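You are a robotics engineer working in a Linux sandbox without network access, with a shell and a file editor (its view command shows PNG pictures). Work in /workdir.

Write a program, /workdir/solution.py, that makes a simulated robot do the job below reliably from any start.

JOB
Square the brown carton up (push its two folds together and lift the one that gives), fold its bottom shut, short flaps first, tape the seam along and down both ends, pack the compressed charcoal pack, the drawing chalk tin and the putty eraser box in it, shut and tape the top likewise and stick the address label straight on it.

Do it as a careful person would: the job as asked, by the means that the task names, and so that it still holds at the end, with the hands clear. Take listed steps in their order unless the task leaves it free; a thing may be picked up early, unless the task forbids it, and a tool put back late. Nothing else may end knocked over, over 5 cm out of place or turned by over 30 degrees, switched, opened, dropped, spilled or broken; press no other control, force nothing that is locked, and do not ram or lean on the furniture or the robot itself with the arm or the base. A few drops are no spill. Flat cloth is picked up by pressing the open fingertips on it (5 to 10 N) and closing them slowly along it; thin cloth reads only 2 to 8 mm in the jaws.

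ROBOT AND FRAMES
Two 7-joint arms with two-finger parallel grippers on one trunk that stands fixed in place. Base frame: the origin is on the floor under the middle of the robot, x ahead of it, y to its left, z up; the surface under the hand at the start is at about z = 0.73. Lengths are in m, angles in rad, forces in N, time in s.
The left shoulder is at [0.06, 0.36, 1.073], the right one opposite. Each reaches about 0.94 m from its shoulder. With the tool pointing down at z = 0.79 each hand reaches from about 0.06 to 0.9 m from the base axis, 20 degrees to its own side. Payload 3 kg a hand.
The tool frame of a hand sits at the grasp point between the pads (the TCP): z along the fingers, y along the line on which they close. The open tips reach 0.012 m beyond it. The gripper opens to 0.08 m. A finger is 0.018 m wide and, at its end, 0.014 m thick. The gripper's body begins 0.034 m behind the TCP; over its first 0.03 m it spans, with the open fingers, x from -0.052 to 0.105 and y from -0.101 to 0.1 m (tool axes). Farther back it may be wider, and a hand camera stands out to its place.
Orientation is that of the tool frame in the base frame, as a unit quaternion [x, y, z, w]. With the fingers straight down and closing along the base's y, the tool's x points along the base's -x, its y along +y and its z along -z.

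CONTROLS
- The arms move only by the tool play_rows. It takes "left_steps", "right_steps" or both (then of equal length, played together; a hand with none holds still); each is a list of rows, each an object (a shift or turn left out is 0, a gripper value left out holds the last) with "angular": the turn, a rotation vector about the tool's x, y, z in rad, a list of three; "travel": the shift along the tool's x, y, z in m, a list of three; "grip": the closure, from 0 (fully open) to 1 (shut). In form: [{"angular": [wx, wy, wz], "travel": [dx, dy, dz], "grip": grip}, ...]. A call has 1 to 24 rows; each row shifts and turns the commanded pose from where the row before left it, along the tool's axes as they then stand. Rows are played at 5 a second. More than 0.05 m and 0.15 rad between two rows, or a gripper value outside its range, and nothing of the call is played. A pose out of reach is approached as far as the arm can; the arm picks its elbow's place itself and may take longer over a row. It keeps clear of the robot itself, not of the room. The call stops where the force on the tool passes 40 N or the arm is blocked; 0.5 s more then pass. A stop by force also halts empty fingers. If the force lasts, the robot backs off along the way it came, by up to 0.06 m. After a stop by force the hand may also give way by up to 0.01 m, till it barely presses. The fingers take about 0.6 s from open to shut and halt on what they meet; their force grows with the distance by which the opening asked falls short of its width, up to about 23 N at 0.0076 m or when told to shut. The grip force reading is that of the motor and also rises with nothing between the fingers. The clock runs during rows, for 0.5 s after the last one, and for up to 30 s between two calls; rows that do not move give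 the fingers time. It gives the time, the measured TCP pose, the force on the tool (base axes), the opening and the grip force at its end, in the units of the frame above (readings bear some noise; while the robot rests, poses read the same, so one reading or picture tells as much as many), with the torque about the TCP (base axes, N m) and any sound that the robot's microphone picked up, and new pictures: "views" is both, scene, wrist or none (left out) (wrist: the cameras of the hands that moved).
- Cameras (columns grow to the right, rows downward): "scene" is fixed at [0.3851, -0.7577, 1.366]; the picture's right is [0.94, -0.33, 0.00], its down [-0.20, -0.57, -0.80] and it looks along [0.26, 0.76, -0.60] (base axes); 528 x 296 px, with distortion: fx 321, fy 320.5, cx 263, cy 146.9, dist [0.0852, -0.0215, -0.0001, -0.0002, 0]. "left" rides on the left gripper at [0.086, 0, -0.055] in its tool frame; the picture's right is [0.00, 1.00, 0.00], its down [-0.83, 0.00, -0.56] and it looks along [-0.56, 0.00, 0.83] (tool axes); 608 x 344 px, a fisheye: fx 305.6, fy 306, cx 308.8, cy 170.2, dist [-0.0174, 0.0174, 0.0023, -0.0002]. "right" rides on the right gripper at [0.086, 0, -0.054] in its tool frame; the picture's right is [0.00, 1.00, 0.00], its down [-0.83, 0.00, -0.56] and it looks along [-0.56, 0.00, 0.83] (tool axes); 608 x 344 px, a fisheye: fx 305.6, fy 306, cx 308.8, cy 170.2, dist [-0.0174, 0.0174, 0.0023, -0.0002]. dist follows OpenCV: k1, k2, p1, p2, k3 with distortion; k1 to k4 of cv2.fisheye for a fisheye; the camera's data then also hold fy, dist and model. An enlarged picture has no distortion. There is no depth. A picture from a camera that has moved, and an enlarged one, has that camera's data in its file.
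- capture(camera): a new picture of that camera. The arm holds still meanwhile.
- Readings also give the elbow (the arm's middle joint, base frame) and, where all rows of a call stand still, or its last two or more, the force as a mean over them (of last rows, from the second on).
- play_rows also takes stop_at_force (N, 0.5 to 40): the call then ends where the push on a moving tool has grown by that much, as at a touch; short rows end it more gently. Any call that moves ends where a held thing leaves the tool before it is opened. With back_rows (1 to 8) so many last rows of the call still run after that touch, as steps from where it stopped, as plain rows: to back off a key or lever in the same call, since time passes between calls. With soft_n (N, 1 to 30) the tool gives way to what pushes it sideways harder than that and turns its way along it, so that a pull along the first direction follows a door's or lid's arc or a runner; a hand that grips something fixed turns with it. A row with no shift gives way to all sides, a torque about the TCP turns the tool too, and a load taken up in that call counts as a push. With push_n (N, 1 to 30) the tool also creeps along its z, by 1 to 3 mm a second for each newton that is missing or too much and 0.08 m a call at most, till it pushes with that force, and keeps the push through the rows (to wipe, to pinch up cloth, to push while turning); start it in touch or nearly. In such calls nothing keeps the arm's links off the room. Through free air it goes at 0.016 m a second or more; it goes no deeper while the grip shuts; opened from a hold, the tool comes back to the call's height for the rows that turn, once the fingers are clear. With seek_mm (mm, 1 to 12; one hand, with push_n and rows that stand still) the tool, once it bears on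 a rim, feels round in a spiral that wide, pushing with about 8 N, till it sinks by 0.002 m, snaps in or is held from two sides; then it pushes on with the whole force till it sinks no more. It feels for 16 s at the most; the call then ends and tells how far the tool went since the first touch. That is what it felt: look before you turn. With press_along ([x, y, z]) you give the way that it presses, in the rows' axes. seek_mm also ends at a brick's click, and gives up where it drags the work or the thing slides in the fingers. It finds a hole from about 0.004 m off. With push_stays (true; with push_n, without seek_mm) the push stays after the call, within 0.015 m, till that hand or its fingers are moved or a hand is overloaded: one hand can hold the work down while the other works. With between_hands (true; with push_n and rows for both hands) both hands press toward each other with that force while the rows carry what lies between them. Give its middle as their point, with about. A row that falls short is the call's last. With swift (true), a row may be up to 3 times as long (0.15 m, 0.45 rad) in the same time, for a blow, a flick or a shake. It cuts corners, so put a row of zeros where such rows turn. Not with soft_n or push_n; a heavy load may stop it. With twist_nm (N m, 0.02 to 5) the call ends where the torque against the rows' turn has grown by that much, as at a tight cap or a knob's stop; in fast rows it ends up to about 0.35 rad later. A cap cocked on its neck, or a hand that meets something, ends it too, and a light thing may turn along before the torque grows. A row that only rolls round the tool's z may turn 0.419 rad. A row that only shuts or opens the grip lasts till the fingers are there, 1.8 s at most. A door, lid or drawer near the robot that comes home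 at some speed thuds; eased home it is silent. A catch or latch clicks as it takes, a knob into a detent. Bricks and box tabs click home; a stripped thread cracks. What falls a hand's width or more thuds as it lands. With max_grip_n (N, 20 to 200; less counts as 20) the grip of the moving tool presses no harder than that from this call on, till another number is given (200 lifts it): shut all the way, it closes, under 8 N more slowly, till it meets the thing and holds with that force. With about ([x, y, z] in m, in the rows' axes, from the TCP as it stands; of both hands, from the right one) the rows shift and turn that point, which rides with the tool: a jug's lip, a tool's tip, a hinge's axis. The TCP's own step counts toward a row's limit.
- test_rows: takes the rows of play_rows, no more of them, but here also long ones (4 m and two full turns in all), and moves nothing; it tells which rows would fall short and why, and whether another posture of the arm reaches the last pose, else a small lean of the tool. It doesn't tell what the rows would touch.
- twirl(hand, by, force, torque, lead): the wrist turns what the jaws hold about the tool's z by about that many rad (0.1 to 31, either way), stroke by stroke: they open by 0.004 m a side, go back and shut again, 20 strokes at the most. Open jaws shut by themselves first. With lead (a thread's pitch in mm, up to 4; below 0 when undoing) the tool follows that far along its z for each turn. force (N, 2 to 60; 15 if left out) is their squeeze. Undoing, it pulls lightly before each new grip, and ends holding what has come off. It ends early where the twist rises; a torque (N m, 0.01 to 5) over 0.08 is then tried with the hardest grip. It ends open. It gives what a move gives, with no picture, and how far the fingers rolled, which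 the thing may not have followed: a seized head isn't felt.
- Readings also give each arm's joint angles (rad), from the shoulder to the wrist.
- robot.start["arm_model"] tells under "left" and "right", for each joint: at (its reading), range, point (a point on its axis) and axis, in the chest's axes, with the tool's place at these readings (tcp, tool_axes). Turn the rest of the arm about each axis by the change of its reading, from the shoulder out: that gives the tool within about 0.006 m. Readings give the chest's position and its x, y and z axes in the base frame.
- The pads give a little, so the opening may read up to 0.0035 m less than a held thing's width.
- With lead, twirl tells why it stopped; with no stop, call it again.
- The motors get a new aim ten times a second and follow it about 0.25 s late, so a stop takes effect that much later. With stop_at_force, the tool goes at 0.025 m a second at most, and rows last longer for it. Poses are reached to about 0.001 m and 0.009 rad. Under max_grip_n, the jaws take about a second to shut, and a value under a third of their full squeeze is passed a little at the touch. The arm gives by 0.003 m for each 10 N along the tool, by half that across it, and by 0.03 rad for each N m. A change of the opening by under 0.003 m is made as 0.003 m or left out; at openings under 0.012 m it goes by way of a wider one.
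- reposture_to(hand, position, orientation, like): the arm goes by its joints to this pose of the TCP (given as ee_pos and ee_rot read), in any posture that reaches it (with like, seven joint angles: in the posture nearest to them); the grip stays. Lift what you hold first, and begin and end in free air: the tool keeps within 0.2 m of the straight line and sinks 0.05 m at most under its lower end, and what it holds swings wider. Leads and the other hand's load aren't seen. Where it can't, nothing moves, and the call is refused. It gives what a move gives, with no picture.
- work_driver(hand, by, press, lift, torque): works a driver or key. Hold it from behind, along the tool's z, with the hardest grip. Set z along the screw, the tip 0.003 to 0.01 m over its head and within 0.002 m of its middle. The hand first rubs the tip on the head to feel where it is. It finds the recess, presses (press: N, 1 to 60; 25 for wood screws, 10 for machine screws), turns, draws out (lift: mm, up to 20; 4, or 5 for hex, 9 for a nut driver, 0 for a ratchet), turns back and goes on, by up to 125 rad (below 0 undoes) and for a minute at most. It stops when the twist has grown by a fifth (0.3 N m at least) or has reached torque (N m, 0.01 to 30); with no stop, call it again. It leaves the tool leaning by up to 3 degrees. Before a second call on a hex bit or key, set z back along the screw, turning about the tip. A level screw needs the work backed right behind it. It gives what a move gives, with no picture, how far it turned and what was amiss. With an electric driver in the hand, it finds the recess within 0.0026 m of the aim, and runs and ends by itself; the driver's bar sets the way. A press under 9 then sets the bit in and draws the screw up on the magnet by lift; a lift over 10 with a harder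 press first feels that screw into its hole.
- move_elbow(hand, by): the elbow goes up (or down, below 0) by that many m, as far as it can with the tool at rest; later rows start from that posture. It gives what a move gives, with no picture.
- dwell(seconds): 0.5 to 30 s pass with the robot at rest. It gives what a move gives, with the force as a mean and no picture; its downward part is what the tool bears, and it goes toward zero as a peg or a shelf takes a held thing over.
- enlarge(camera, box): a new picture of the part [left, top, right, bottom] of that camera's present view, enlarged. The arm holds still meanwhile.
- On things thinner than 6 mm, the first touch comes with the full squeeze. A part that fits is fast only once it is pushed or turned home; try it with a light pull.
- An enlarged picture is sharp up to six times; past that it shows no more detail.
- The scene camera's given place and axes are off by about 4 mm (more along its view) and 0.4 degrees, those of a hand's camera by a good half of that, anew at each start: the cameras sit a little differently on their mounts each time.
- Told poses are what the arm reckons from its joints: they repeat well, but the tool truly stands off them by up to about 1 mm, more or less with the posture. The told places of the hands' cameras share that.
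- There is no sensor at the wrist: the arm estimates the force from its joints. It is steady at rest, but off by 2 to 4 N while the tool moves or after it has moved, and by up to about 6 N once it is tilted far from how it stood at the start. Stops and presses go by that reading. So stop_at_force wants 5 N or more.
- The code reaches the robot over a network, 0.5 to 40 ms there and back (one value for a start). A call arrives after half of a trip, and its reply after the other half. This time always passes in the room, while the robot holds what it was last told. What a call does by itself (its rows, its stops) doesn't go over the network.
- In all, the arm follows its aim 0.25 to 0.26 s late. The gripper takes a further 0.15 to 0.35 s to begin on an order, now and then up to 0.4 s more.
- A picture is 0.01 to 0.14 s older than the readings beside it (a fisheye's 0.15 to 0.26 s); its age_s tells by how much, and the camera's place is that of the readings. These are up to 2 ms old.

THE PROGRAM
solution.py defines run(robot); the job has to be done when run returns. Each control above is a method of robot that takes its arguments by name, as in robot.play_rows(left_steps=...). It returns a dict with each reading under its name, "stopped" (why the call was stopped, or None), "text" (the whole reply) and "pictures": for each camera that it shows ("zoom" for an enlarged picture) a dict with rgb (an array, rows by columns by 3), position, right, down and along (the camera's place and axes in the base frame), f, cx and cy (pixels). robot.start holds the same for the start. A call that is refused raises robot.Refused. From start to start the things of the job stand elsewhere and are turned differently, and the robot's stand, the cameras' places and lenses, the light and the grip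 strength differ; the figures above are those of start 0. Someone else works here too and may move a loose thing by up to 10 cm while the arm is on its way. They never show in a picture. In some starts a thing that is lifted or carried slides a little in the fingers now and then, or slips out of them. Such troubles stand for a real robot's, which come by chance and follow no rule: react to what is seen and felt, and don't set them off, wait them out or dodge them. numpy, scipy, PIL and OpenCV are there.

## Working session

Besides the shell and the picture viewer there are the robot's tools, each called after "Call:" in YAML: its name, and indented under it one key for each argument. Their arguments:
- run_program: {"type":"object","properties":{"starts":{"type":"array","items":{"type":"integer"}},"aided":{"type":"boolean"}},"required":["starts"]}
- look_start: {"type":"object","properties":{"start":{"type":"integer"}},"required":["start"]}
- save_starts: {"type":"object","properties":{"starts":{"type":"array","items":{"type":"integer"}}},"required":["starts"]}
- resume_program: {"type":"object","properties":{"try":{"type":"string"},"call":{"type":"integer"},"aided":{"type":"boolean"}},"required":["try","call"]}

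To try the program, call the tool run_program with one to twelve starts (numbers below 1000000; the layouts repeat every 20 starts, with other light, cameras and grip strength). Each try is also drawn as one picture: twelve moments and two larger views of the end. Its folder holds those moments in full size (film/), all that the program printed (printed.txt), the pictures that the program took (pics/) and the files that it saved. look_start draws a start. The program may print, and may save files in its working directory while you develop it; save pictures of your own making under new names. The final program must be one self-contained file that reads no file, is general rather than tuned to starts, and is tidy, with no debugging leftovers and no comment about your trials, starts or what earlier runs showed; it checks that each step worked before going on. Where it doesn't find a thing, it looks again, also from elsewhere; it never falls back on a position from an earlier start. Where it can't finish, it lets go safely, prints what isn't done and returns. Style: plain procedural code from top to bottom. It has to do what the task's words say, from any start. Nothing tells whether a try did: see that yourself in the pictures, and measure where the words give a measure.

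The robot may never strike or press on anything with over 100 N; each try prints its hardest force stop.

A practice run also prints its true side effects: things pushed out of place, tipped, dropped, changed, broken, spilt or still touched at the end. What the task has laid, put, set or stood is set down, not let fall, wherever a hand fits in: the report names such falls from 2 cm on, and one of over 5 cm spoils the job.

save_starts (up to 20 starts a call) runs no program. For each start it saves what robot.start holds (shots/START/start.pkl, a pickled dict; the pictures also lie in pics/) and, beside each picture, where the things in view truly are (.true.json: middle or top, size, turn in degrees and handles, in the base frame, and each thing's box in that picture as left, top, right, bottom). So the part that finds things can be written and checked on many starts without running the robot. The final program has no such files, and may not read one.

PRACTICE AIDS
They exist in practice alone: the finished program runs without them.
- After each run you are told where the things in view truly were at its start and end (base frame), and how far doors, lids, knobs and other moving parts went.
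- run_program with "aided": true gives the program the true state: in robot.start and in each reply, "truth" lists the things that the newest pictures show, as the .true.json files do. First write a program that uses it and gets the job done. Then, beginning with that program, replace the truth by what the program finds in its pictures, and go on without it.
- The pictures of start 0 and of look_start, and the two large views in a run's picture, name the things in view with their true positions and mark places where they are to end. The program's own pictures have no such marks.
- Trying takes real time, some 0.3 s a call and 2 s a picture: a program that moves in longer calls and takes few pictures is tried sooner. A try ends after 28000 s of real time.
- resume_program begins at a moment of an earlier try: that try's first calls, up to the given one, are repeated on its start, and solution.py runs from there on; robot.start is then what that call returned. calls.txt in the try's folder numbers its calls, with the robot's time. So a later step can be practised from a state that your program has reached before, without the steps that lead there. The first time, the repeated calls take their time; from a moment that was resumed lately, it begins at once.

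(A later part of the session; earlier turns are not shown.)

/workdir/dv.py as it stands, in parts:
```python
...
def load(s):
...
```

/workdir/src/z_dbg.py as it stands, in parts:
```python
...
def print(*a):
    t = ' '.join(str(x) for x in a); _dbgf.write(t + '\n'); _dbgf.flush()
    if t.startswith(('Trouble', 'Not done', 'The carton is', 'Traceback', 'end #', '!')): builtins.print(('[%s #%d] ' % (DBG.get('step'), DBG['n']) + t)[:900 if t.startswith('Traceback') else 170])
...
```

View /workdir/v/a.png

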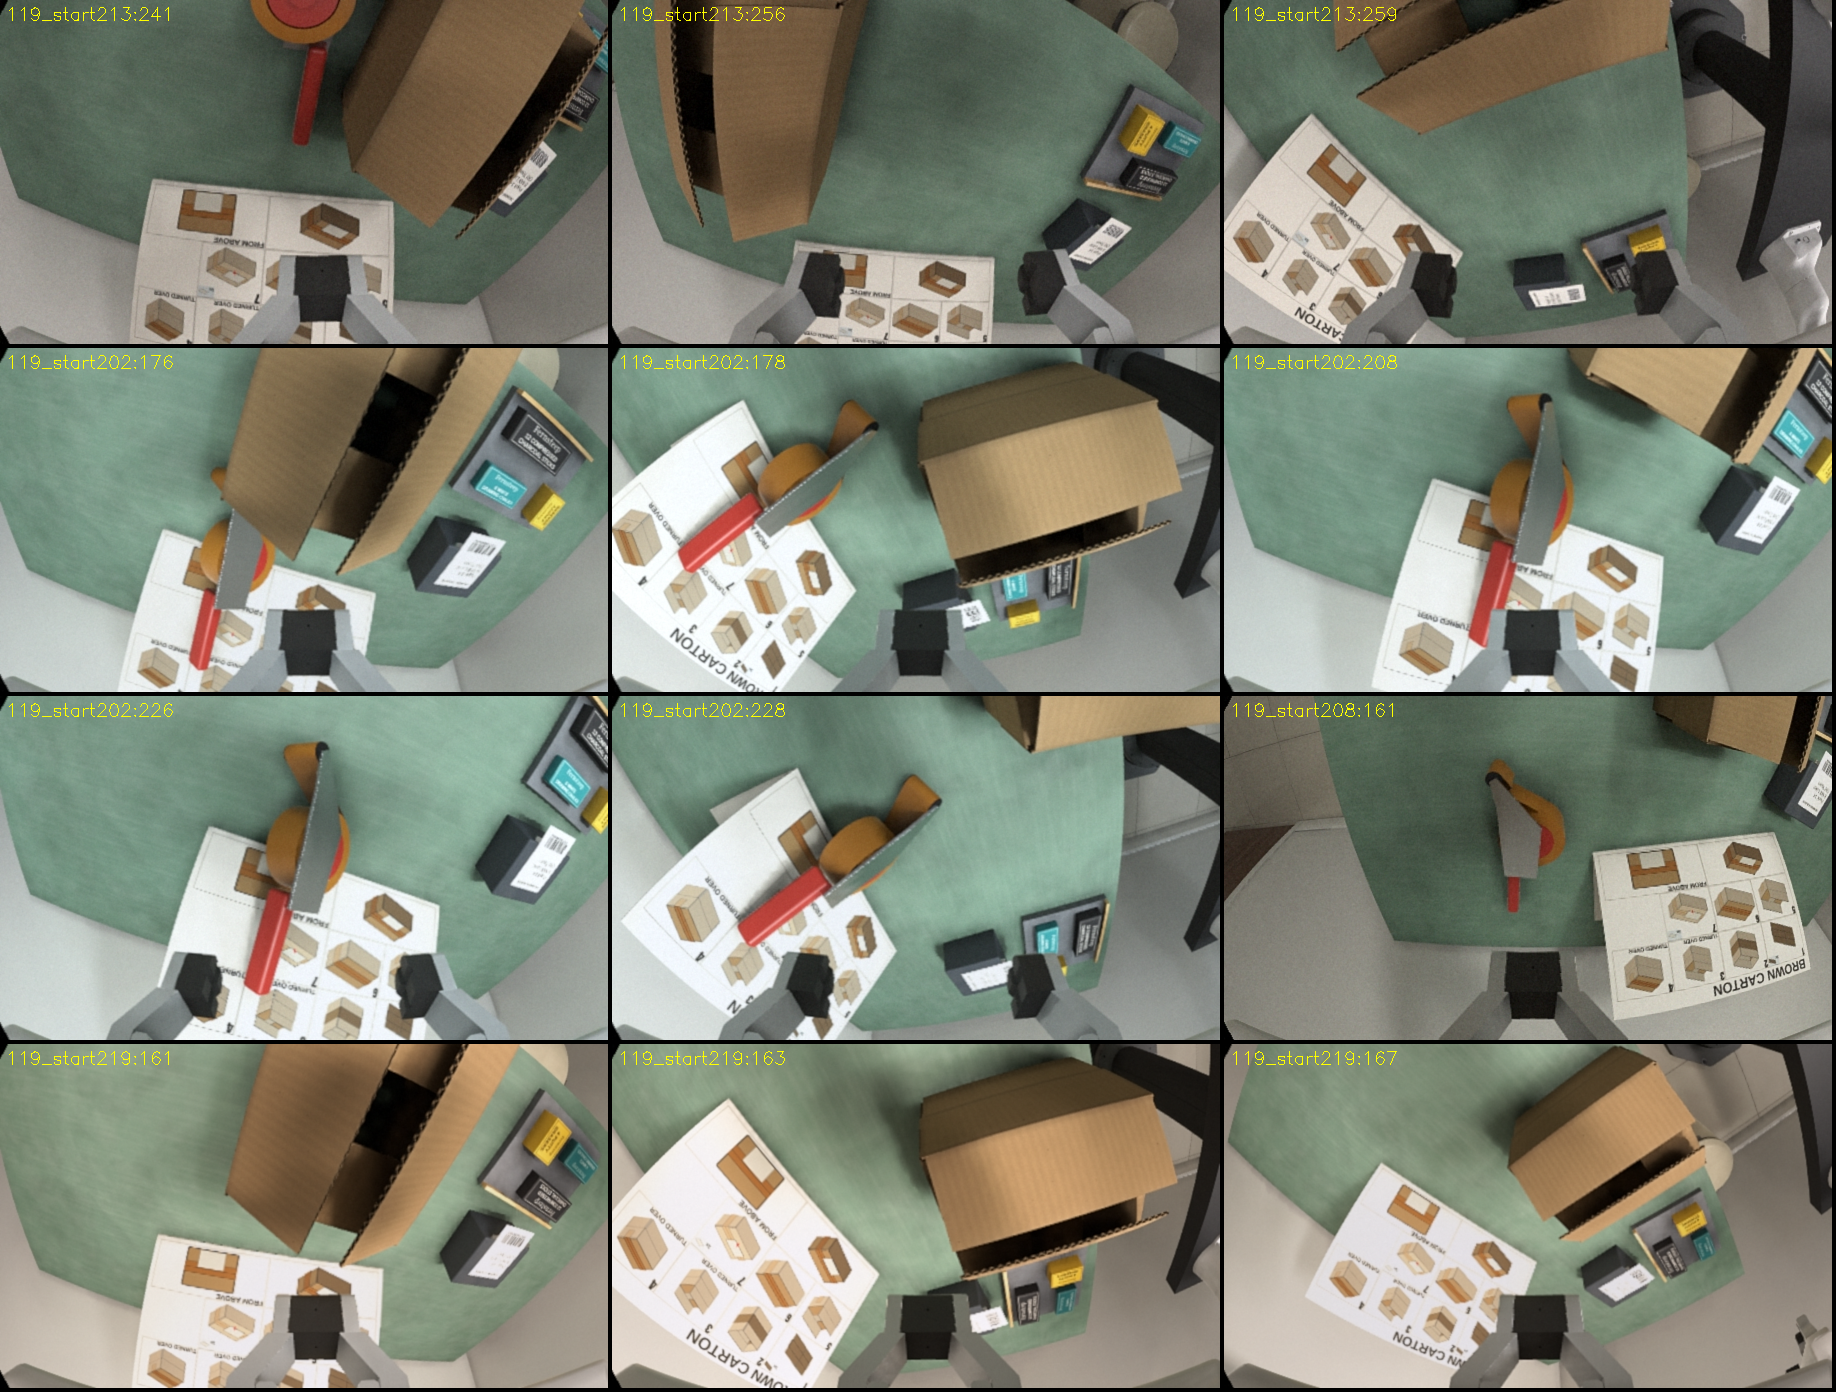

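```bash
cd /workdir && sed -i 's/names.append(.%s:%d. % (f.f_code.co_name, f.f_lineno))/f.f_code.co_name == "call" or names.append("%s:%d" % (f.f_code.co_name, f.f_lineno))/' src/z_dbg.py; sed -n '/== 2/,/== 3/p' runs/119_start202/dbg.txt | cut -c1-150; sed -n '/dropped/,$p' runs/119_start202/dbg.txt | grep -v "q0\.[012]" | cut -c1-110 | sed 's/ bbf.*//' | head -40; ./lg 119_start202 230 238 | cut -c1-90
```

```text
== 2 square the carton up  #24 t40
  fit 28 brown flat q1.00 (0.694 -0.161 -91.7) err -1.2 1.2 0.3 
  fit 37 brown flat q1.00 (0.683 -0.273 -90.9) 
  fit 57 brown lyin q0.22 (0.692 -0.275 -86.4) [95] err 3.5 -141.0 4.6 lw=20
  fit 57 brown lyin q0.16 (0.701 -0.181 -122.8) [87] err 12.9 -47.1 -31.8 lw=20
  fit 60 brown lyin q0.40 (0.686 -0.266 -89.6) [191] err -2.3 -131.7 1.4 lw=20
  fit 60 brown lyin q0.40 (0.686 -0.266 -89.6) [191] err -2.3 -131.7 1.4 lw=20
  fit 63 brown lyin q0.24 (0.688 -0.268 -88.3) [98] err 0.5 -134.5 2.7 lw=20
  fit 63 brown lyin q0.21 (0.723 -0.195 -46.0) [97] err 35.2 -60.7 45.0 lw=20
Trouble: the carton is not seen as it should be
  fit 69 brown lyin q0.57 (0.686 -0.137 -90.6) [18] err -2.0 -3.1 0.4 lw=20
  fit 69 brown lyin q1.00 (0.687 -0.133 -91.2) [20] err -1.5 1.2 -0.2 lw=20
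  fit 81 brown lyin q0.95 (0.686 -0.182 -91.3) [92] err -1.8 1.4 -0.3 lw=92
== 3 stand the carton on end  #82 t161
! dropped tape gun [ 0.79 -0.16  1.03]
Trouble: the tape gun slipped out of the jaws
  fit 171 brown stan q0.86 (0.645 -0.166 0.0) [88 55 53 88 88] err -1.6 2.2 0.0
  fit 176 gun f q0.30 (0.959 -0.218 -7.1) [199 -40] err 30.3 16.4 -6.1
  fit 176 gun f q0.30 (0.947 -0.232 -175.1) [-95 -21] err 18.4 3.1 5.9
  fit 176 gun f q0.37 (0.942 -0.240 16.2) [-78 183] err 14.1 -4.7 17.2
  fit 180 red gun_ q0.31 (1.054 -0.257 171.7) err 125.6 -22.2 -7.3 
  fit 178 gun f q0.39 (0.944 -0.239 16.3) [-78 185] err 15.6 -4.1 17.3
  fit 178 gun f q0.30 (0.935 -0.219 14.0) [-107  177] err 7.0 16.1 15.0
  fit 182 red gun_ q0.38 (1.200 -0.147 6.7) 
Trouble: the tape gun is not to be seen
  fit 187 brown stan q0.88 (0.645 -0.166 -0.1) [88 55 53 88 88] err -1.6 1.9 -0.1
  fit 194 red gun_ q0.32 (1.243 -0.124 5.3) err 314.6 110.6 6.3 
  fit 192 gun f q0.38 (0.942 -0.234 20.4) [-70 188] err 14.1 1.4 21.4
  fit 196 red gun_ q0.33 (1.054 -0.258 171.3) err 126.1 -23.6 -7.7 
  fit 198 red gun_ q0.34 (1.199 -0.153 6.3) err 270.5 82.4 7.3 
  fit 196 gun f q0.39 (0.942 -0.225 208.9) [-120   45] err 13.5 10.1 29.9
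Trouble: the tape gun is not to be seen
  fit 203 brown stan q0.85 (0.646 -0.166 -0.0) [88 54 53 88 88] err -1.4 1.7 -0.0
  fit 208 red gun_ q0.35 (1.062 -0.237 -188.3) err 133.6 -1.9 -7.3 
  fit 210 red gun_ q0.43 (1.136 -0.170 -160.2) err 207.4 65.3 20.8 
  fit 208 gun f q0.31 (0.948 -0.243 12.2) [-81 191] err 19.8 -8.3 13.2
  fit 212 red gun_ q0.66 (1.038 -0.270 -181.9) err 109.4 -34.8 -0.9 
  fit 210 gun f q0.42 (0.944 -0.225 -151.7) [-118   47] err 15.8 9.9 29.3
  fit 210 gun f q0.42 (0.942 -0.225 -150.2) [-120   46] err 13.2 10.0 30.8
  fit 210 gun f q0.30 (0.946 -0.253 2.4) [-84 182] err 17.2 -17.9 3.4
  fit 221 brown stan q0.79 (0.603 -0.413 -2.0) [90 54 53 88 88] err -2.9 2.3 0.0
  fit 221 brown stan q0.79 (0.603 -0.413 -2.0) [ 90  54  53 129  88] err -2.8 2.3 0.0
  fit 221 brown stan q0.50 (0.603 -0.413 -1.9) [ 90 -10  94 -23  29] err -2.7 2.1 0.1
  fit 221 brown stan q0.43 (0.603 -0.413 -2.0) [ 90 -10   0 -22  51] err -2.7 2.1 0.0
  fit 221 brown stan q0.62 (0.603 -0.413 -2.2) [90 14 53 88 88] err -2.8 2.6 -0.2
  fit 221 brown stan q0.59 (0.603 -0.413 -2.2) [ 90 -10  53  88  88] err -2.8 2.6 -0.2
  fit 221 brown stan q0.34 (0.603 -0.414 -2.0) [ 90 -27 -32  40  88] err -2.6 1.9 -0.0
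  fit 221 brown stan q0.34 (0.603 -0.413 -2.0) [ 90 -28 -30  41  88] err -2.6 2.0 0.0
  fit 221 brown stan q0.80 (0.603 -0.413 -1.9) [ 90  54  53 129  88] err -2.9 2.2 0.1
  fit 221 brown stan q0.65 (0.603 -0.414 -1.8) [90 53 40 88 88] err -2.9 1.8 0.2
  fit 221 brown stan q0.80 (0.603 -0.413 -2.0) [90 54 53 88 88] err -2.9 2.3 0.0
  fit 221 brown stan q0.80 (0.603 -0.413 -2.0) [ 90  54  53 129  88] err -2.8 2.3 0.0
  fit 221 brown stan q0.74 (0.603 -0.414 -1.8) [ 90  54  83 136  90] err -2.7 1.9 0.2
  fit 221 brown stan q0.80 (0.603 -0.413 -1.8) [ 90  55  54 131  90] err -2.7 2.1 0.2
231 t520 call:1748| R[0.8975,-0.231,0.8733] F[0.1,1.3,-1.2] o0.0798 | bbf=53 fbf=53 rbf=88
232 t523 call:1748| R[0.9437,-0.2315,0.8341] F[-0.8,0.1,-0.5] o0.0798 | bbf=53 rbf=88 c[0.
233 t525 call:1748| R[0.9451,-0.2288,0.847] F[-0.8,3.3,14.8] o0.0313 | bbf=53 rbf=88 c[0.6
234 t526 call:1748| R[0.9426,-0.2301,0.8624] F[-0.4,0.8,-6.5] o0.0038 | bbf=53 rbf=88 c[0.
235 t527 call:1748| L[0.4801,0.1597,1.1401] F[0.0,-0.1,-0.4] o0.0641 R[0.9201,-0.2307,0.89
236 t528 repo call:1748| L[0.4803,0.1597,1.1] F[1.6,0.3,1.1] o0.0641 | bbf=53 fbf=53 rbf=8
237 t533 call:1748| L[0.4803,0.1596,1.1004] F[1.8,0.0,0.9] o0.0641 R[0.4787,-0.5787,1.1006
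238 t537 call:1748| L[0.4514,-0.2615,1.1671] F[1.3,-0.6,2.0] o0.0641 R[0.4522,-0.5641,1.16
```

```bash
cd /workdir && python3 - <<'EOF'
import pickle,glob
for s in (201,216,213,202):
    last=None
    for f in sorted(glob.glob(f'runs/119_start{s}/view*.pkl')):
        n=int(f[-7:-4])
        if n<140: continue
        t=pickle.load(open(f,'rb'))['truth']
        g=t.get('red tape gun'); c=t.get('brown carton')
        if g:
            k=(tuple(round(x,2) for x in g['centre']),round(g['yaw']),round(g['tilt']))
            if k!=last: print(s,n,k,c and c['centre'][:2])
            last=k
EOF
```

```text
201 143 ((0.61, -0.66, 0.76), 0, 0) [0.618, -0.254]
201 162 ((0.81, -0.14, 0.76), -93, 0) [0.613, -0.253]
201 186 ((0.61, -0.67, 0.76), -1, 0) [0.556, -0.495]
201 243 ((0.82, -0.13, 0.76), -106, 0) [0.611, -0.247]
201 275 ((0.61, -0.67, 0.76), -1, 0) [0.558, -0.494]
201 315 ((0.78, -0.16, 1.0), 1, 90) [0.615, -0.243]
201 352 ((0.61, -0.67, 0.76), 0, 0) [0.618, -0.243]
216 156 ((0.92, -0.5, 0.76), 168, 176) [0.611, -0.313]
216 162 ((0.69, -0.71, 0.76), 78, 176) [0.611, -0.313]
216 171 ((0.66, -0.66, 0.76), 1, 176) [0.611, -0.313]
216 186 ((0.64, -0.66, 0.78), -15, 90) [0.611, -0.313]
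216 199 ((0.65, -0.68, 0.76), -48, 0) [0.611, -0.313]
216 225 ((0.88, -0.37, 0.78), -154, 90) [0.605, -0.313]
216 255 ((0.66, -0.63, 0.76), -108, 0) [0.556, -0.221]
216 262 ((0.68, -0.65, 0.76), -79, 0) [0.556, -0.221]
216 267 ((0.66, -0.66, 0.76), -47, 0) [0.556, -0.221]
216 293 ((0.78, -0.2, 1.01), 7, 91) [0.616, -0.305]
216 311 ((0.66, -0.76, 0.76), 0, 0) [0.614, -0.306]
216 324 ((0.78, -0.22, 1.0), -1, 90) [0.614, -0.306]
216 359 ((0.66, -0.76, 0.76), 0, 0) [0.619, -0.304]
213 142 ((0.56, -0.71, 0.76), 0, 0) [0.619, -0.267]
213 159 ((0.81, -0.17, 0.76), -97, 0) [0.613, -0.266]
213 186 ((0.56, -0.71, 0.76), -1, 0) [0.557, -0.516]
213 236 ((0.63, -0.23, 0.76), -170, 0) [0.597, -0.155]
213 250 ((0.61, -0.55, 0.76), -170, 0) [0.558, -0.513]
202 151 ((0.71, -0.69, 0.76), 0, 0) [0.653, -0.251]
202 159 ((0.71, -0.69, 0.76), 1, 0) [0.653, -0.25]
202 178 ((0.96, -0.23, 0.82), 179, 128) [0.645, -0.25]
202 239 ((0.47, -0.58, 1.13), -135, 91) [0.599, -0.499]
202 245 ((0.81, -0.3, 1.02), -160, 91) [0.599, -0.499]
202 247 ((0.83, -0.36, 1.03), -111, 91) [0.599, -0.499]
202 249 ((0.77, -0.26, 1.1), -179, 90) [0.599, -0.499]
202 251 ((0.78, -0.4, 1.15), -131, 91) [0.599, -0.499]
202 256 ((0.47, -0.59, 1.13), -135, 91) [0.599, -0.499]
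202 261 ((0.81, -0.3, 1.01), -160, 91) [0.599, -0.499]
202 263 ((0.83, -0.36, 1.03), -110, 91) [0.599, -0.499]
202 265 ((0.77, -0.26, 1.1), -180, 91) [0.599, -0.499]
202 267 ((0.78, -0.4, 1.15), -130, 91) [0.599, -0.499]
```

```bash
cd /workdir && ls && wc -l src/* && cp fallback_112.py solution.py
```

```text
cam.py
dv.py
e1.py
e_label.py
ed.py
fallback_112.py
fl.sh
kin.py
lg
lib0.py
mk.py
mkx.py
p.py
pics
pr.sh
runs
shots
solution.py
src
src_075
src_087
src_109
src_112
start0
t1.py
t10.py
t11.py
t12.py
t13.py
t14.py
t15.py
t16.py
t17.py
t18.py
t19.py
t2.py
t20.py
t21.py
t22.py
t23.py
t24.py
t25.py
t26.py
t27.py
t28.py
t29.py
t3.py
t30.py
t31.py
t32.py
t4.py
t5.py
t6.py
t7.py
t8.py
t9.py
tile.py
v
x.py
  240 src/a_head.py
   92 src/b_shapes.py
  169 src/c_robot.py
  289 src/d_vision.py
  854 src/e_steps.py
  109 src/z_dbg.py
 1753 total
```

```bash
cd /workdir && cat src/a_head* src/c_robot*
```

```text
"""Makes up a carton, packs it, tapes it and labels it with two arms.

Poses are 4 x 4 matrices in the base frame. Lengths are in m, angles in degrees, forces in N.
A carton's frame lies in the middle of its four walls, x along the seam and z up.
"""
import re

import cv2
import numpy as np
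from scipy.optimize import least_squares
from scipy.spatial.transform import Rotation

LEFT, RIGHT = "left", "right"
HANDS = (LEFT, RIGHT)
SIDE = {LEFT: 1, RIGHT: -1}
X, Y, Z = np.eye(3)
TABLE = 0.73
TIP = 0.012                    # the fingertips reach this far beyond the TCP
FINGER_HALF = 0.009
JAWS = 0.08
WRIST = 0.207                  # behind the TCP
ARM = 0.77                     # from the shoulder to the wrist, at the most
CAMERA = np.array([0.086, 0, -0.055])      # in the tool's frame
OVERHEAD = TABLE + 0.31        # a hand this high clears the carton on its open flaps

CARD = 0.0035
HALF_LENGTH, HALF_WIDTH = 0.11, 0.08       # inside
LONG_HINGE, SHORT_HINGE = 0.0455, 0.042    # above the middle of the walls
LONG_FLAP, SHORT_FLAP = 0.0815, 0.08
ON_FLAPS = LONG_HINGE + LONG_FLAP          # height of the middle while it stands on open flaps
ON_BOTTOM = LONG_HINGE + CARD / 2
LID = LONG_HINGE + CARD
FLAT_HALF = HALF_LENGTH + HALF_WIDTH
FLAP_RESTS = ((0, 0), (0, 88), (-48, 0), (-48, 88), (25, 88), (53, 88), (90, 90))      # of the long and the short ones
FOLD_GAP = 0.05                # the jaws' opening while they square the carton up
ASKEW = -40                    # the carton's turn at which each hand reaches one short flap

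ROLL_RADIUS, ROLL_HALF = 0.055, 0.023      # the tape gun's frame is in the middle of its roll, z toward the hub
ROLL_HEIGHT = 0.027            # while the gun lies on its side
HUB_RADIUS, ROLLER_RADIUS = 0.037, 0.012
ROLLER = np.array([0.105, -0.0602, 0.005])
HANDLE = np.array([-0.072, -0.0257, 0.001])       # where it is held: near the roll, or the gun droops
HANDLE_BOX = ((-0.188, -0.0362, -0.012), (-0.06, -0.0162, 0.013))
GUN_RESTS = ((0, 0), (180, 0), (-90, -20), (-90, 10), (-90, 45), (-90, 180))     # tilt and pitch
BOTTOM_TAPE_END, TOP_TAPE_END = 0.054, 0.049       # how far the roller goes down each end

BOARD = TABLE + 0.018
GOODS = {"charcoal pack": ("print", (0.13, 0.05, 0.024)),
         "chalk tin": ("teal", (0.095, 0.046, 0.022)),
         "eraser box": ("yellow", (0.066, 0.044, 0.034))}
LABEL_SIZE = (0.114, 0.076)
LABEL_TOP = TABLE + 0.075
LABEL_TAB = LABEL_SIZE[0] / 3  # the end that is held and bends up

STATE = {}


class Trouble(Exception):
    """A step did not go as it should."""


class Slip(Trouble):
    """A held thing has moved in the jaws, or left them."""


# ---------------------------------------------------------------- geometry

def shift(x=0.0, y=0.0, z=0.0):
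    pose = np.eye(4)
    pose[:3, 3] = x, y, z
    return pose


def turn(axis, degrees):
    pose = np.eye(4)
    pose[:3, :3] = Rotation.from_rotvec(np.radians(degrees) * axis).as_matrix()
    return pose


def placed(x, y, z, yaw):
    return shift(x, y, z) @ turn(Z, yaw)


def raised(pose, height):
    return shift(z=height) @ pose


def apply(pose, points):
    return np.asarray(points, float) @ pose[:3, :3].T + pose[:3, 3]


def yaw_of(pose):
    return np.degrees(np.arctan2(pose[1, 0], pose[0, 0]))


def wrap(degrees, period=360):
    return (degrees + period / 2) % period - period / 2


def sin(degrees):
    return np.sin(np.radians(degrees))


def cos(degrees):
    return np.cos(np.radians(degrees))


def rotation_between(a, b):
    return Rotation.from_matrix(a[:3, :3].T @ b[:3, :3]).as_rotvec()


def apart(a, b):
    """Distance and angle between two poses."""
    return np.linalg.norm(a[:3, 3] - b[:3, 3]), np.degrees(np.linalg.norm(rotation_between(a, b)))


def blend(a, b, share):
    pose = a @ turn(rotation_between(a, b), np.degrees(share))
    pose[:3, 3] = a[:3, 3] + share * (b[:3, 3] - a[:3, 3])
    return pose


DOWN = turn(Y, 180)            # fingers down, the hand's camera toward -x
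GUN_GRIP = shift(*HANDLE) @ DOWN
SHOULDER = {hand: np.array([0.06, SIDE[hand] * 0.36, 1.073]) for hand in HANDS}
REST = {LEFT: shift(0.48, 0.16, 1.1) @ DOWN, RIGHT: shift(0.48, -0.58, 1.1) @ DOWN}


def fingertip(point, attitude, along_x=0.0, along_y=0.0):
    """The tool pose that puts a spot of the fingertips' plane at a point."""
    return shift(*point) @ attitude @ DOWN @ shift(-along_x, -along_y, -TIP)


def overreach(hand, pose):
    """How much nearer to the shoulder a pose has to come to be within reach, as a level vector."""
    out = apply(pose, (0, 0, -WRIST)) - SHOULDER[hand]
    level = np.hypot(*out[:2])
    return max(0, level - np.sqrt(ARM ** 2 - out[2] ** 2)) / level * out * (1, 1, 0)


def within_reach(hand, pose):
    return shift(*-overreach(hand, pose)) @ pose


def lean_to_reach(x, y):
    """How far the right hand has to lean to get to a spot near the table."""
    return np.degrees(np.arcsin(min(0.75, np.linalg.norm(overreach(RIGHT, shift(x + 0.02, y, TABLE) @ DOWN)) / WRIST)))


def lookout(point, heading, distance, dip):
    """The tool pose whose camera has a point in the part of its picture that the fingers leave free."""
    eye = placed(*point, heading) @ shift(-distance * cos(dip), 0, distance * sin(dip))
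    return eye @ turn(Y, dip - 64) @ DOWN @ shift(*-CAMERA)


# ---------------------------------------------------------------- where the hands go on the carton

def near_fold_stop(corner, squeeze=0.0):
    """Both fingers against the flat carton's near fold, giving room as the wall over it rises."""
    room = max(0, 0.042 + (CARD - 0.058 * cos(corner)) / sin(corner))
    lean = np.interp(corner, (20, 40), (7, 0))
    return fingertip((squeeze - room, 0, 0.0012 + 2 * FINGER_HALF * sin(lean)), turn(Y, -lean), -FINGER_HALF)


def far_fold_lift(corner, squeeze=0.0, press=0.0, lean=25):
    """The far fold in the nook of one leaning finger; measured from the near fold, like near_fold_stop."""
    point = (2 * HALF_LENGTH + 2 * HALF_WIDTH * cos(corner) + 0.001 * sin(corner) - squeeze, 0,
             CARD + 2 * HALF_WIDTH * sin(corner) - 0.001 - press)
    return fingertip(point, turn(Y, np.interp(corner, (50, 90), (lean, 3))) @ turn(Z, 90), 0, -FOLD_GAP / 2)


def fold_hold(hand, corner, squeeze=0.0, **lift):
    return near_fold_stop(corner, squeeze) if hand == LEFT else far_fold_lift(corner, squeeze, **lift)


def flap_pinch(side, outward):
    """Jaws on the edge of a long flap that leans outward by that angle."""
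    hinge = shift(0, side * HALF_WIDTH, LONG_HINGE) @ turn(X, -side * outward)
    return hinge @ shift(0, side * CARD / 2, LONG_FLAP - 0.016) @ DOWN


def short_flap_push(hand, angle):
    """One finger of the open hand on the outside of a short flap that is folded in by that angle."""
    end = -SIDE[hand]
    hinge = shift(end * HALF_LENGTH, 0, SHORT_HINGE) @ turn(Y, -end * angle)
    point = apply(hinge, (end * 0.0115, 0, 0.05))
    return shift(*point) @ turn(Y, end * 25) @ turn(Z, 90) @ DOWN @ shift(0, -end * 0.047, -0.005)


def short_flap_pinch(hand):
    """Jaws astride an end of the carton, to squeeze its short flap toward the inside of the wall."""
    end = -SIDE[hand]
    return fingertip((end * (HALF_LENGTH + CARD), 0, 0), turn(Y, end * 25) @ turn(Z, 90), 0, -end * 0.0135)


def long_flap_push(hand, angle, reach):
    """Both fingers on the outside of a long flap that is folded in by that angle."""
    point = apply(shift(-HALF_WIDTH, 0, LONG_HINGE) @ turn(Y, angle), (-0.0145, 0, reach))
    return turn(Z, -90 * SIDE[hand]) @ shift(*point) @ turn(Y, -35) @ DOWN @ shift(z=-0.003)


def long_flap_spread(hand, outward, reach=0.06):
    """Both fingers on the inside of a long flap that leans outward by that angle."""
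    point = apply(shift(-HALF_WIDTH, 0, LONG_HINGE) @ turn(Y, -outward), (0, 0, reach))
    return turn(Z, -90 * SIDE[hand]) @ fingertip(point, turn(Y, -20), FINGER_HALF)


def seam_hold(height, along=-0.06):
    """A finger on each long flap, beside the seam."""
    return fingertip((along, 0, LID + height), turn(Y, -25), FINGER_HALF)


def side_hold(height):
    """Both fingers on the left long flap, out of the tape gun's way."""
    return turn(Z, -90) @ fingertip((-0.062, 0, LID + height), turn(Y, -35), FINGER_HALF)


def wall_press(hand, gap, roll, lean):
    """Fingertips end on against a long wall. At roll 0 the cameras hang down; lean lifts the wrists."""
    point = (-HALF_WIDTH - CARD - gap - FINGER_HALF * abs(sin(lean)), 0, 0)
    return turn(Y, roll) @ turn(Z, -90 * SIDE[hand]) @ fingertip(point, turn(Y, lean - 90))


def roller_at(along, height, lean):
    """The tape gun's frame with its roller over the seam and its handle leaning toward the robot."""
    upright = np.eye(4)
    upright[:3, :3] = np.column_stack([-Z, X, -Y])
    return shift(along, 0, LID + height) @ turn(Y, -lean) @ upright @ shift(*-ROLLER)


def label_hold(crease, pitch):
    """Jaws on the label's tab, pitched down along the label; crease is the frame where the tab ends."""
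    return crease @ turn(Y, pitch - 90) @ turn(Z, -90) @ DOWN @ shift(z=-0.02 - TIP)


def label_pin(height):
    """One finger of the open right hand on the label's far end, leaning away from the left hand."""
    return turn(Z, -90) @ fingertip((0.015, LABEL_TAB, height), turn(Y, 45), -FINGER_HALF, -0.047)


# ---------------------------------------------------------------- moving

def call(control, **arguments):
    reply = getattr(STATE["robot"], control)(**arguments)
    STATE["readings"].update(reply)
    return reply


def reading(hand, name):
    return STATE["readings"][f"{hand}_{name}"]


def force(hand):
    return np.array(reading(hand, "contact_force"))


def tool(hand):
    pose = shift(*reading(hand, "ee_pos"))
    pose[:3, :3] = Rotation.from_quat(reading(hand, "ee_rot")).as_matrix()
    return pose


def aim(hand):
    return STATE["aim"][hand]


def play(paths, speed=0.22, spin=40, gap=None, touch=None):
    """Takes the hands through their poses in step. With touch, tells whether a push of that force ended the move."""
    hands = list(paths)
    track = [[aim(hand) for hand in hands]]
    for goals in zip(*paths.values()):
        legs = list(zip(track[-1], goals))
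        seconds = max(np.max(np.divide(apart(*leg), (speed, spin))) for leg in legs)
        count = max(1, int(np.ceil(5 * seconds - 1e-6)))
        track += [[blend(*leg, (row + 1) / count) for leg in legs] for row in range(count)]

    for first in range(1, len(track), 24):
        arguments = {"stop_at_force": touch} if touch else {}
        for index, hand in enumerate(hands):
            poses = [row[index] for row in track[first - 1:first + 24]]
            arguments[f"{hand}_steps"] = [
                {"travel": (np.linalg.inv(a) @ b)[:3, 3].tolist(), "angular": rotation_between(a, b).tolist(),
                 **({} if gap is None else {"grip": 1 - gap / JAWS})} for a, b in zip(poses, poses[1:])]
            STATE["aim"][hand] = poses[-1]
        reply = call("play_rows", **arguments)
        STATE["heard"] += reply["text"]
        short = "out of reach" in reply["text"] or any(apart(tool(hand), aim(hand))[0] > 0.025 for hand in hands)
        if reply["stopped"] or short:
            STATE["aim"].update({hand: tool(hand) for hand in hands})
        if gap is None:
            check_holds(hands, "left the tool" in reply["text"], reply["stopped"] and not touch)
        if "left the tool" in reply["text"] and reply["stopped"]:      # a flap has yielded to the jaws
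            rest_of_track = track[first - 1 + int(re.search(r"in row (\d+)", reply["stopped"]).group(1)):]
            return play(dict(zip(hands, zip(*rest_of_track))), speed, spin, gap, touch)
        if touch and reply["stopped"]:
            return True
        expect(not reply["stopped"] and not short, reply["stopped"] or "a pose is out of reach")
    return False


def check_holds(hands, told_of_loss, halted):
    """What a hand has lost is to be looked for under it. Halted fingers have to be shut again to tell."""
    for hand in hands:
        name = STATE["held"][hand]
        if name and halted:
            set_jaws(hand, 0)
        if name and (told_of_loss or reading(hand, "opening") < STATE["width"][hand] / 2 - 0.001):
            STATE["held"][hand] = None
            STATE["foot"].pop(name, None)
            STATE[name] = (*tool(hand)[:2, 3], STATE[name][2])
            raise Slip(f"the {name} slipped out of the jaws")


def move(hand, *poses, **options):
    return play({hand: poses}, **options)


def both(pose_of, rows, **options):
    """Moves both hands through pose_of(hand, *row)."""
    return play({hand: [pose_of(hand, *row) for row in rows] for hand in HANDS}, **options)


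def set_jaws(hand, gap):
    move(hand, aim(hand), gap=gap)
    return reading(hand, "opening")


def seize(hand, name, least, most):
    """Shuts the jaws. Tells whether they hold something of the right width."""
    STATE["held"][hand], STATE["width"][hand] = name, 0
    STATE["width"][hand] = set_jaws(hand, 0)
    STATE["held"][hand] = name if least <= STATE["width"][hand] <= most else None
    return bool(STATE["held"][hand])


def release(hand, gap):
    STATE["held"][hand] = None
    set_jaws(hand, gap)


def lean_and_heading(pose):
    """Splits a hand's attitude, so that its wrist can be led round the side on which it turns freely."""
    axis = np.cross(-Z, pose[:3, 2])
    size = np.linalg.norm(axis) + 1e-9
    lean = axis / size * np.degrees(np.arctan2(size, -pose[2, 2]))
    return lean, yaw_of(turn(lean, -1) @ pose @ DOWN)


def posture(hand, pose):
    """Joint angles for a pose, with the upper arm untwisted and the elbow not out to the left."""
    model = STATE["arm model"][hand]
    home = shift(*model["tcp"])
    home[:3, :3] = np.transpose(model["tool_axes"])

    def misses(joints):
        links = [shift(*STATE["readings"]["chest position"])]
        for point, axis, change in zip(np.array(model["point"]), np.array(model["axis"]), np.degrees(joints - model["at"])):
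            links.append(links[-1] @ shift(*point) @ turn(axis, change) @ shift(*-point))
        reached, elbow = links[7] @ home, apply(links[3], model["point"][3])
        return np.r_[(reached - pose)[:3, 3], 0.3 * rotation_between(reached, pose), 0.01 * joints[2], 0.3 * max(0, elbow[1] - 0.35)]

    return least_squares(misses, model["at"], bounds=np.transpose(model["range"])).x


def overhead(hand, pose):
    return within_reach(hand, raised(pose, max(0, OVERHEAD + 0.02 - pose[2, 3])))


def straighten(hand, goal):
    """Keeps the elbow clear of the room: untwists the upper arm, and goes by the joints where the left arm folds up."""
    folds_up = hand == LEFT and np.linalg.norm(apply(goal, (0, 0, -WRIST)) - SHOULDER[hand]) < 0.56
    if not folds_up and abs(reading(hand, "joint angles")[2]) < 0.45:
        return
    if aim(hand)[2, 3] < OVERHEAD:
        move(hand, overhead(hand, aim(hand)))
    pose = overhead(hand, goal) if folds_up else tool(hand)
    try:
        reply = call("reposture_to", hand=hand, position=pose[:3, 3].tolist(), like=posture(hand, pose).tolist(),
                     orientation=Rotation.from_matrix(pose[:3, :3]).as_quat().tolist())
    except STATE["robot"].Refused:
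        return
    STATE["aim"][hand] = tool(hand)
    expect(not reply["stopped"], reply["stopped"])


def travel(goals, height=OVERHEAD, gap=None):
    """Takes each hand up to a height, over to its goal and down to it, and lets it settle there."""
    paths = {}
    for hand, goal in goals.items():
        if height >= OVERHEAD and not STATE["held"][hand]:
            straighten(hand, goal)
        ends = [np.r_[pose[:2, 3], max(pose[2, 3], height), np.r_[lean_and_heading(pose)]] for pose in (aim(hand), goal)]
        paths[hand] = [within_reach(hand, shift(*spot[:3]) @ turn(spot[3:6], 1) @ turn(Z, spot[6]) @ DOWN)
                       for spot in np.linspace(*ends, 4)] + [goal] * 3
    play(paths, gap=gap)
    STATE["aim"].update({hand: tool(hand) for hand in goals})


def rest(*hands):
    goals = {hand: REST[hand] for hand in hands if apart(aim(hand), REST[hand])[0] > 0.01}
    if goals:
        travel(goals)


def expect(condition, complaint, kind=Trouble):
    if not condition:
        raise kind(complaint)
```

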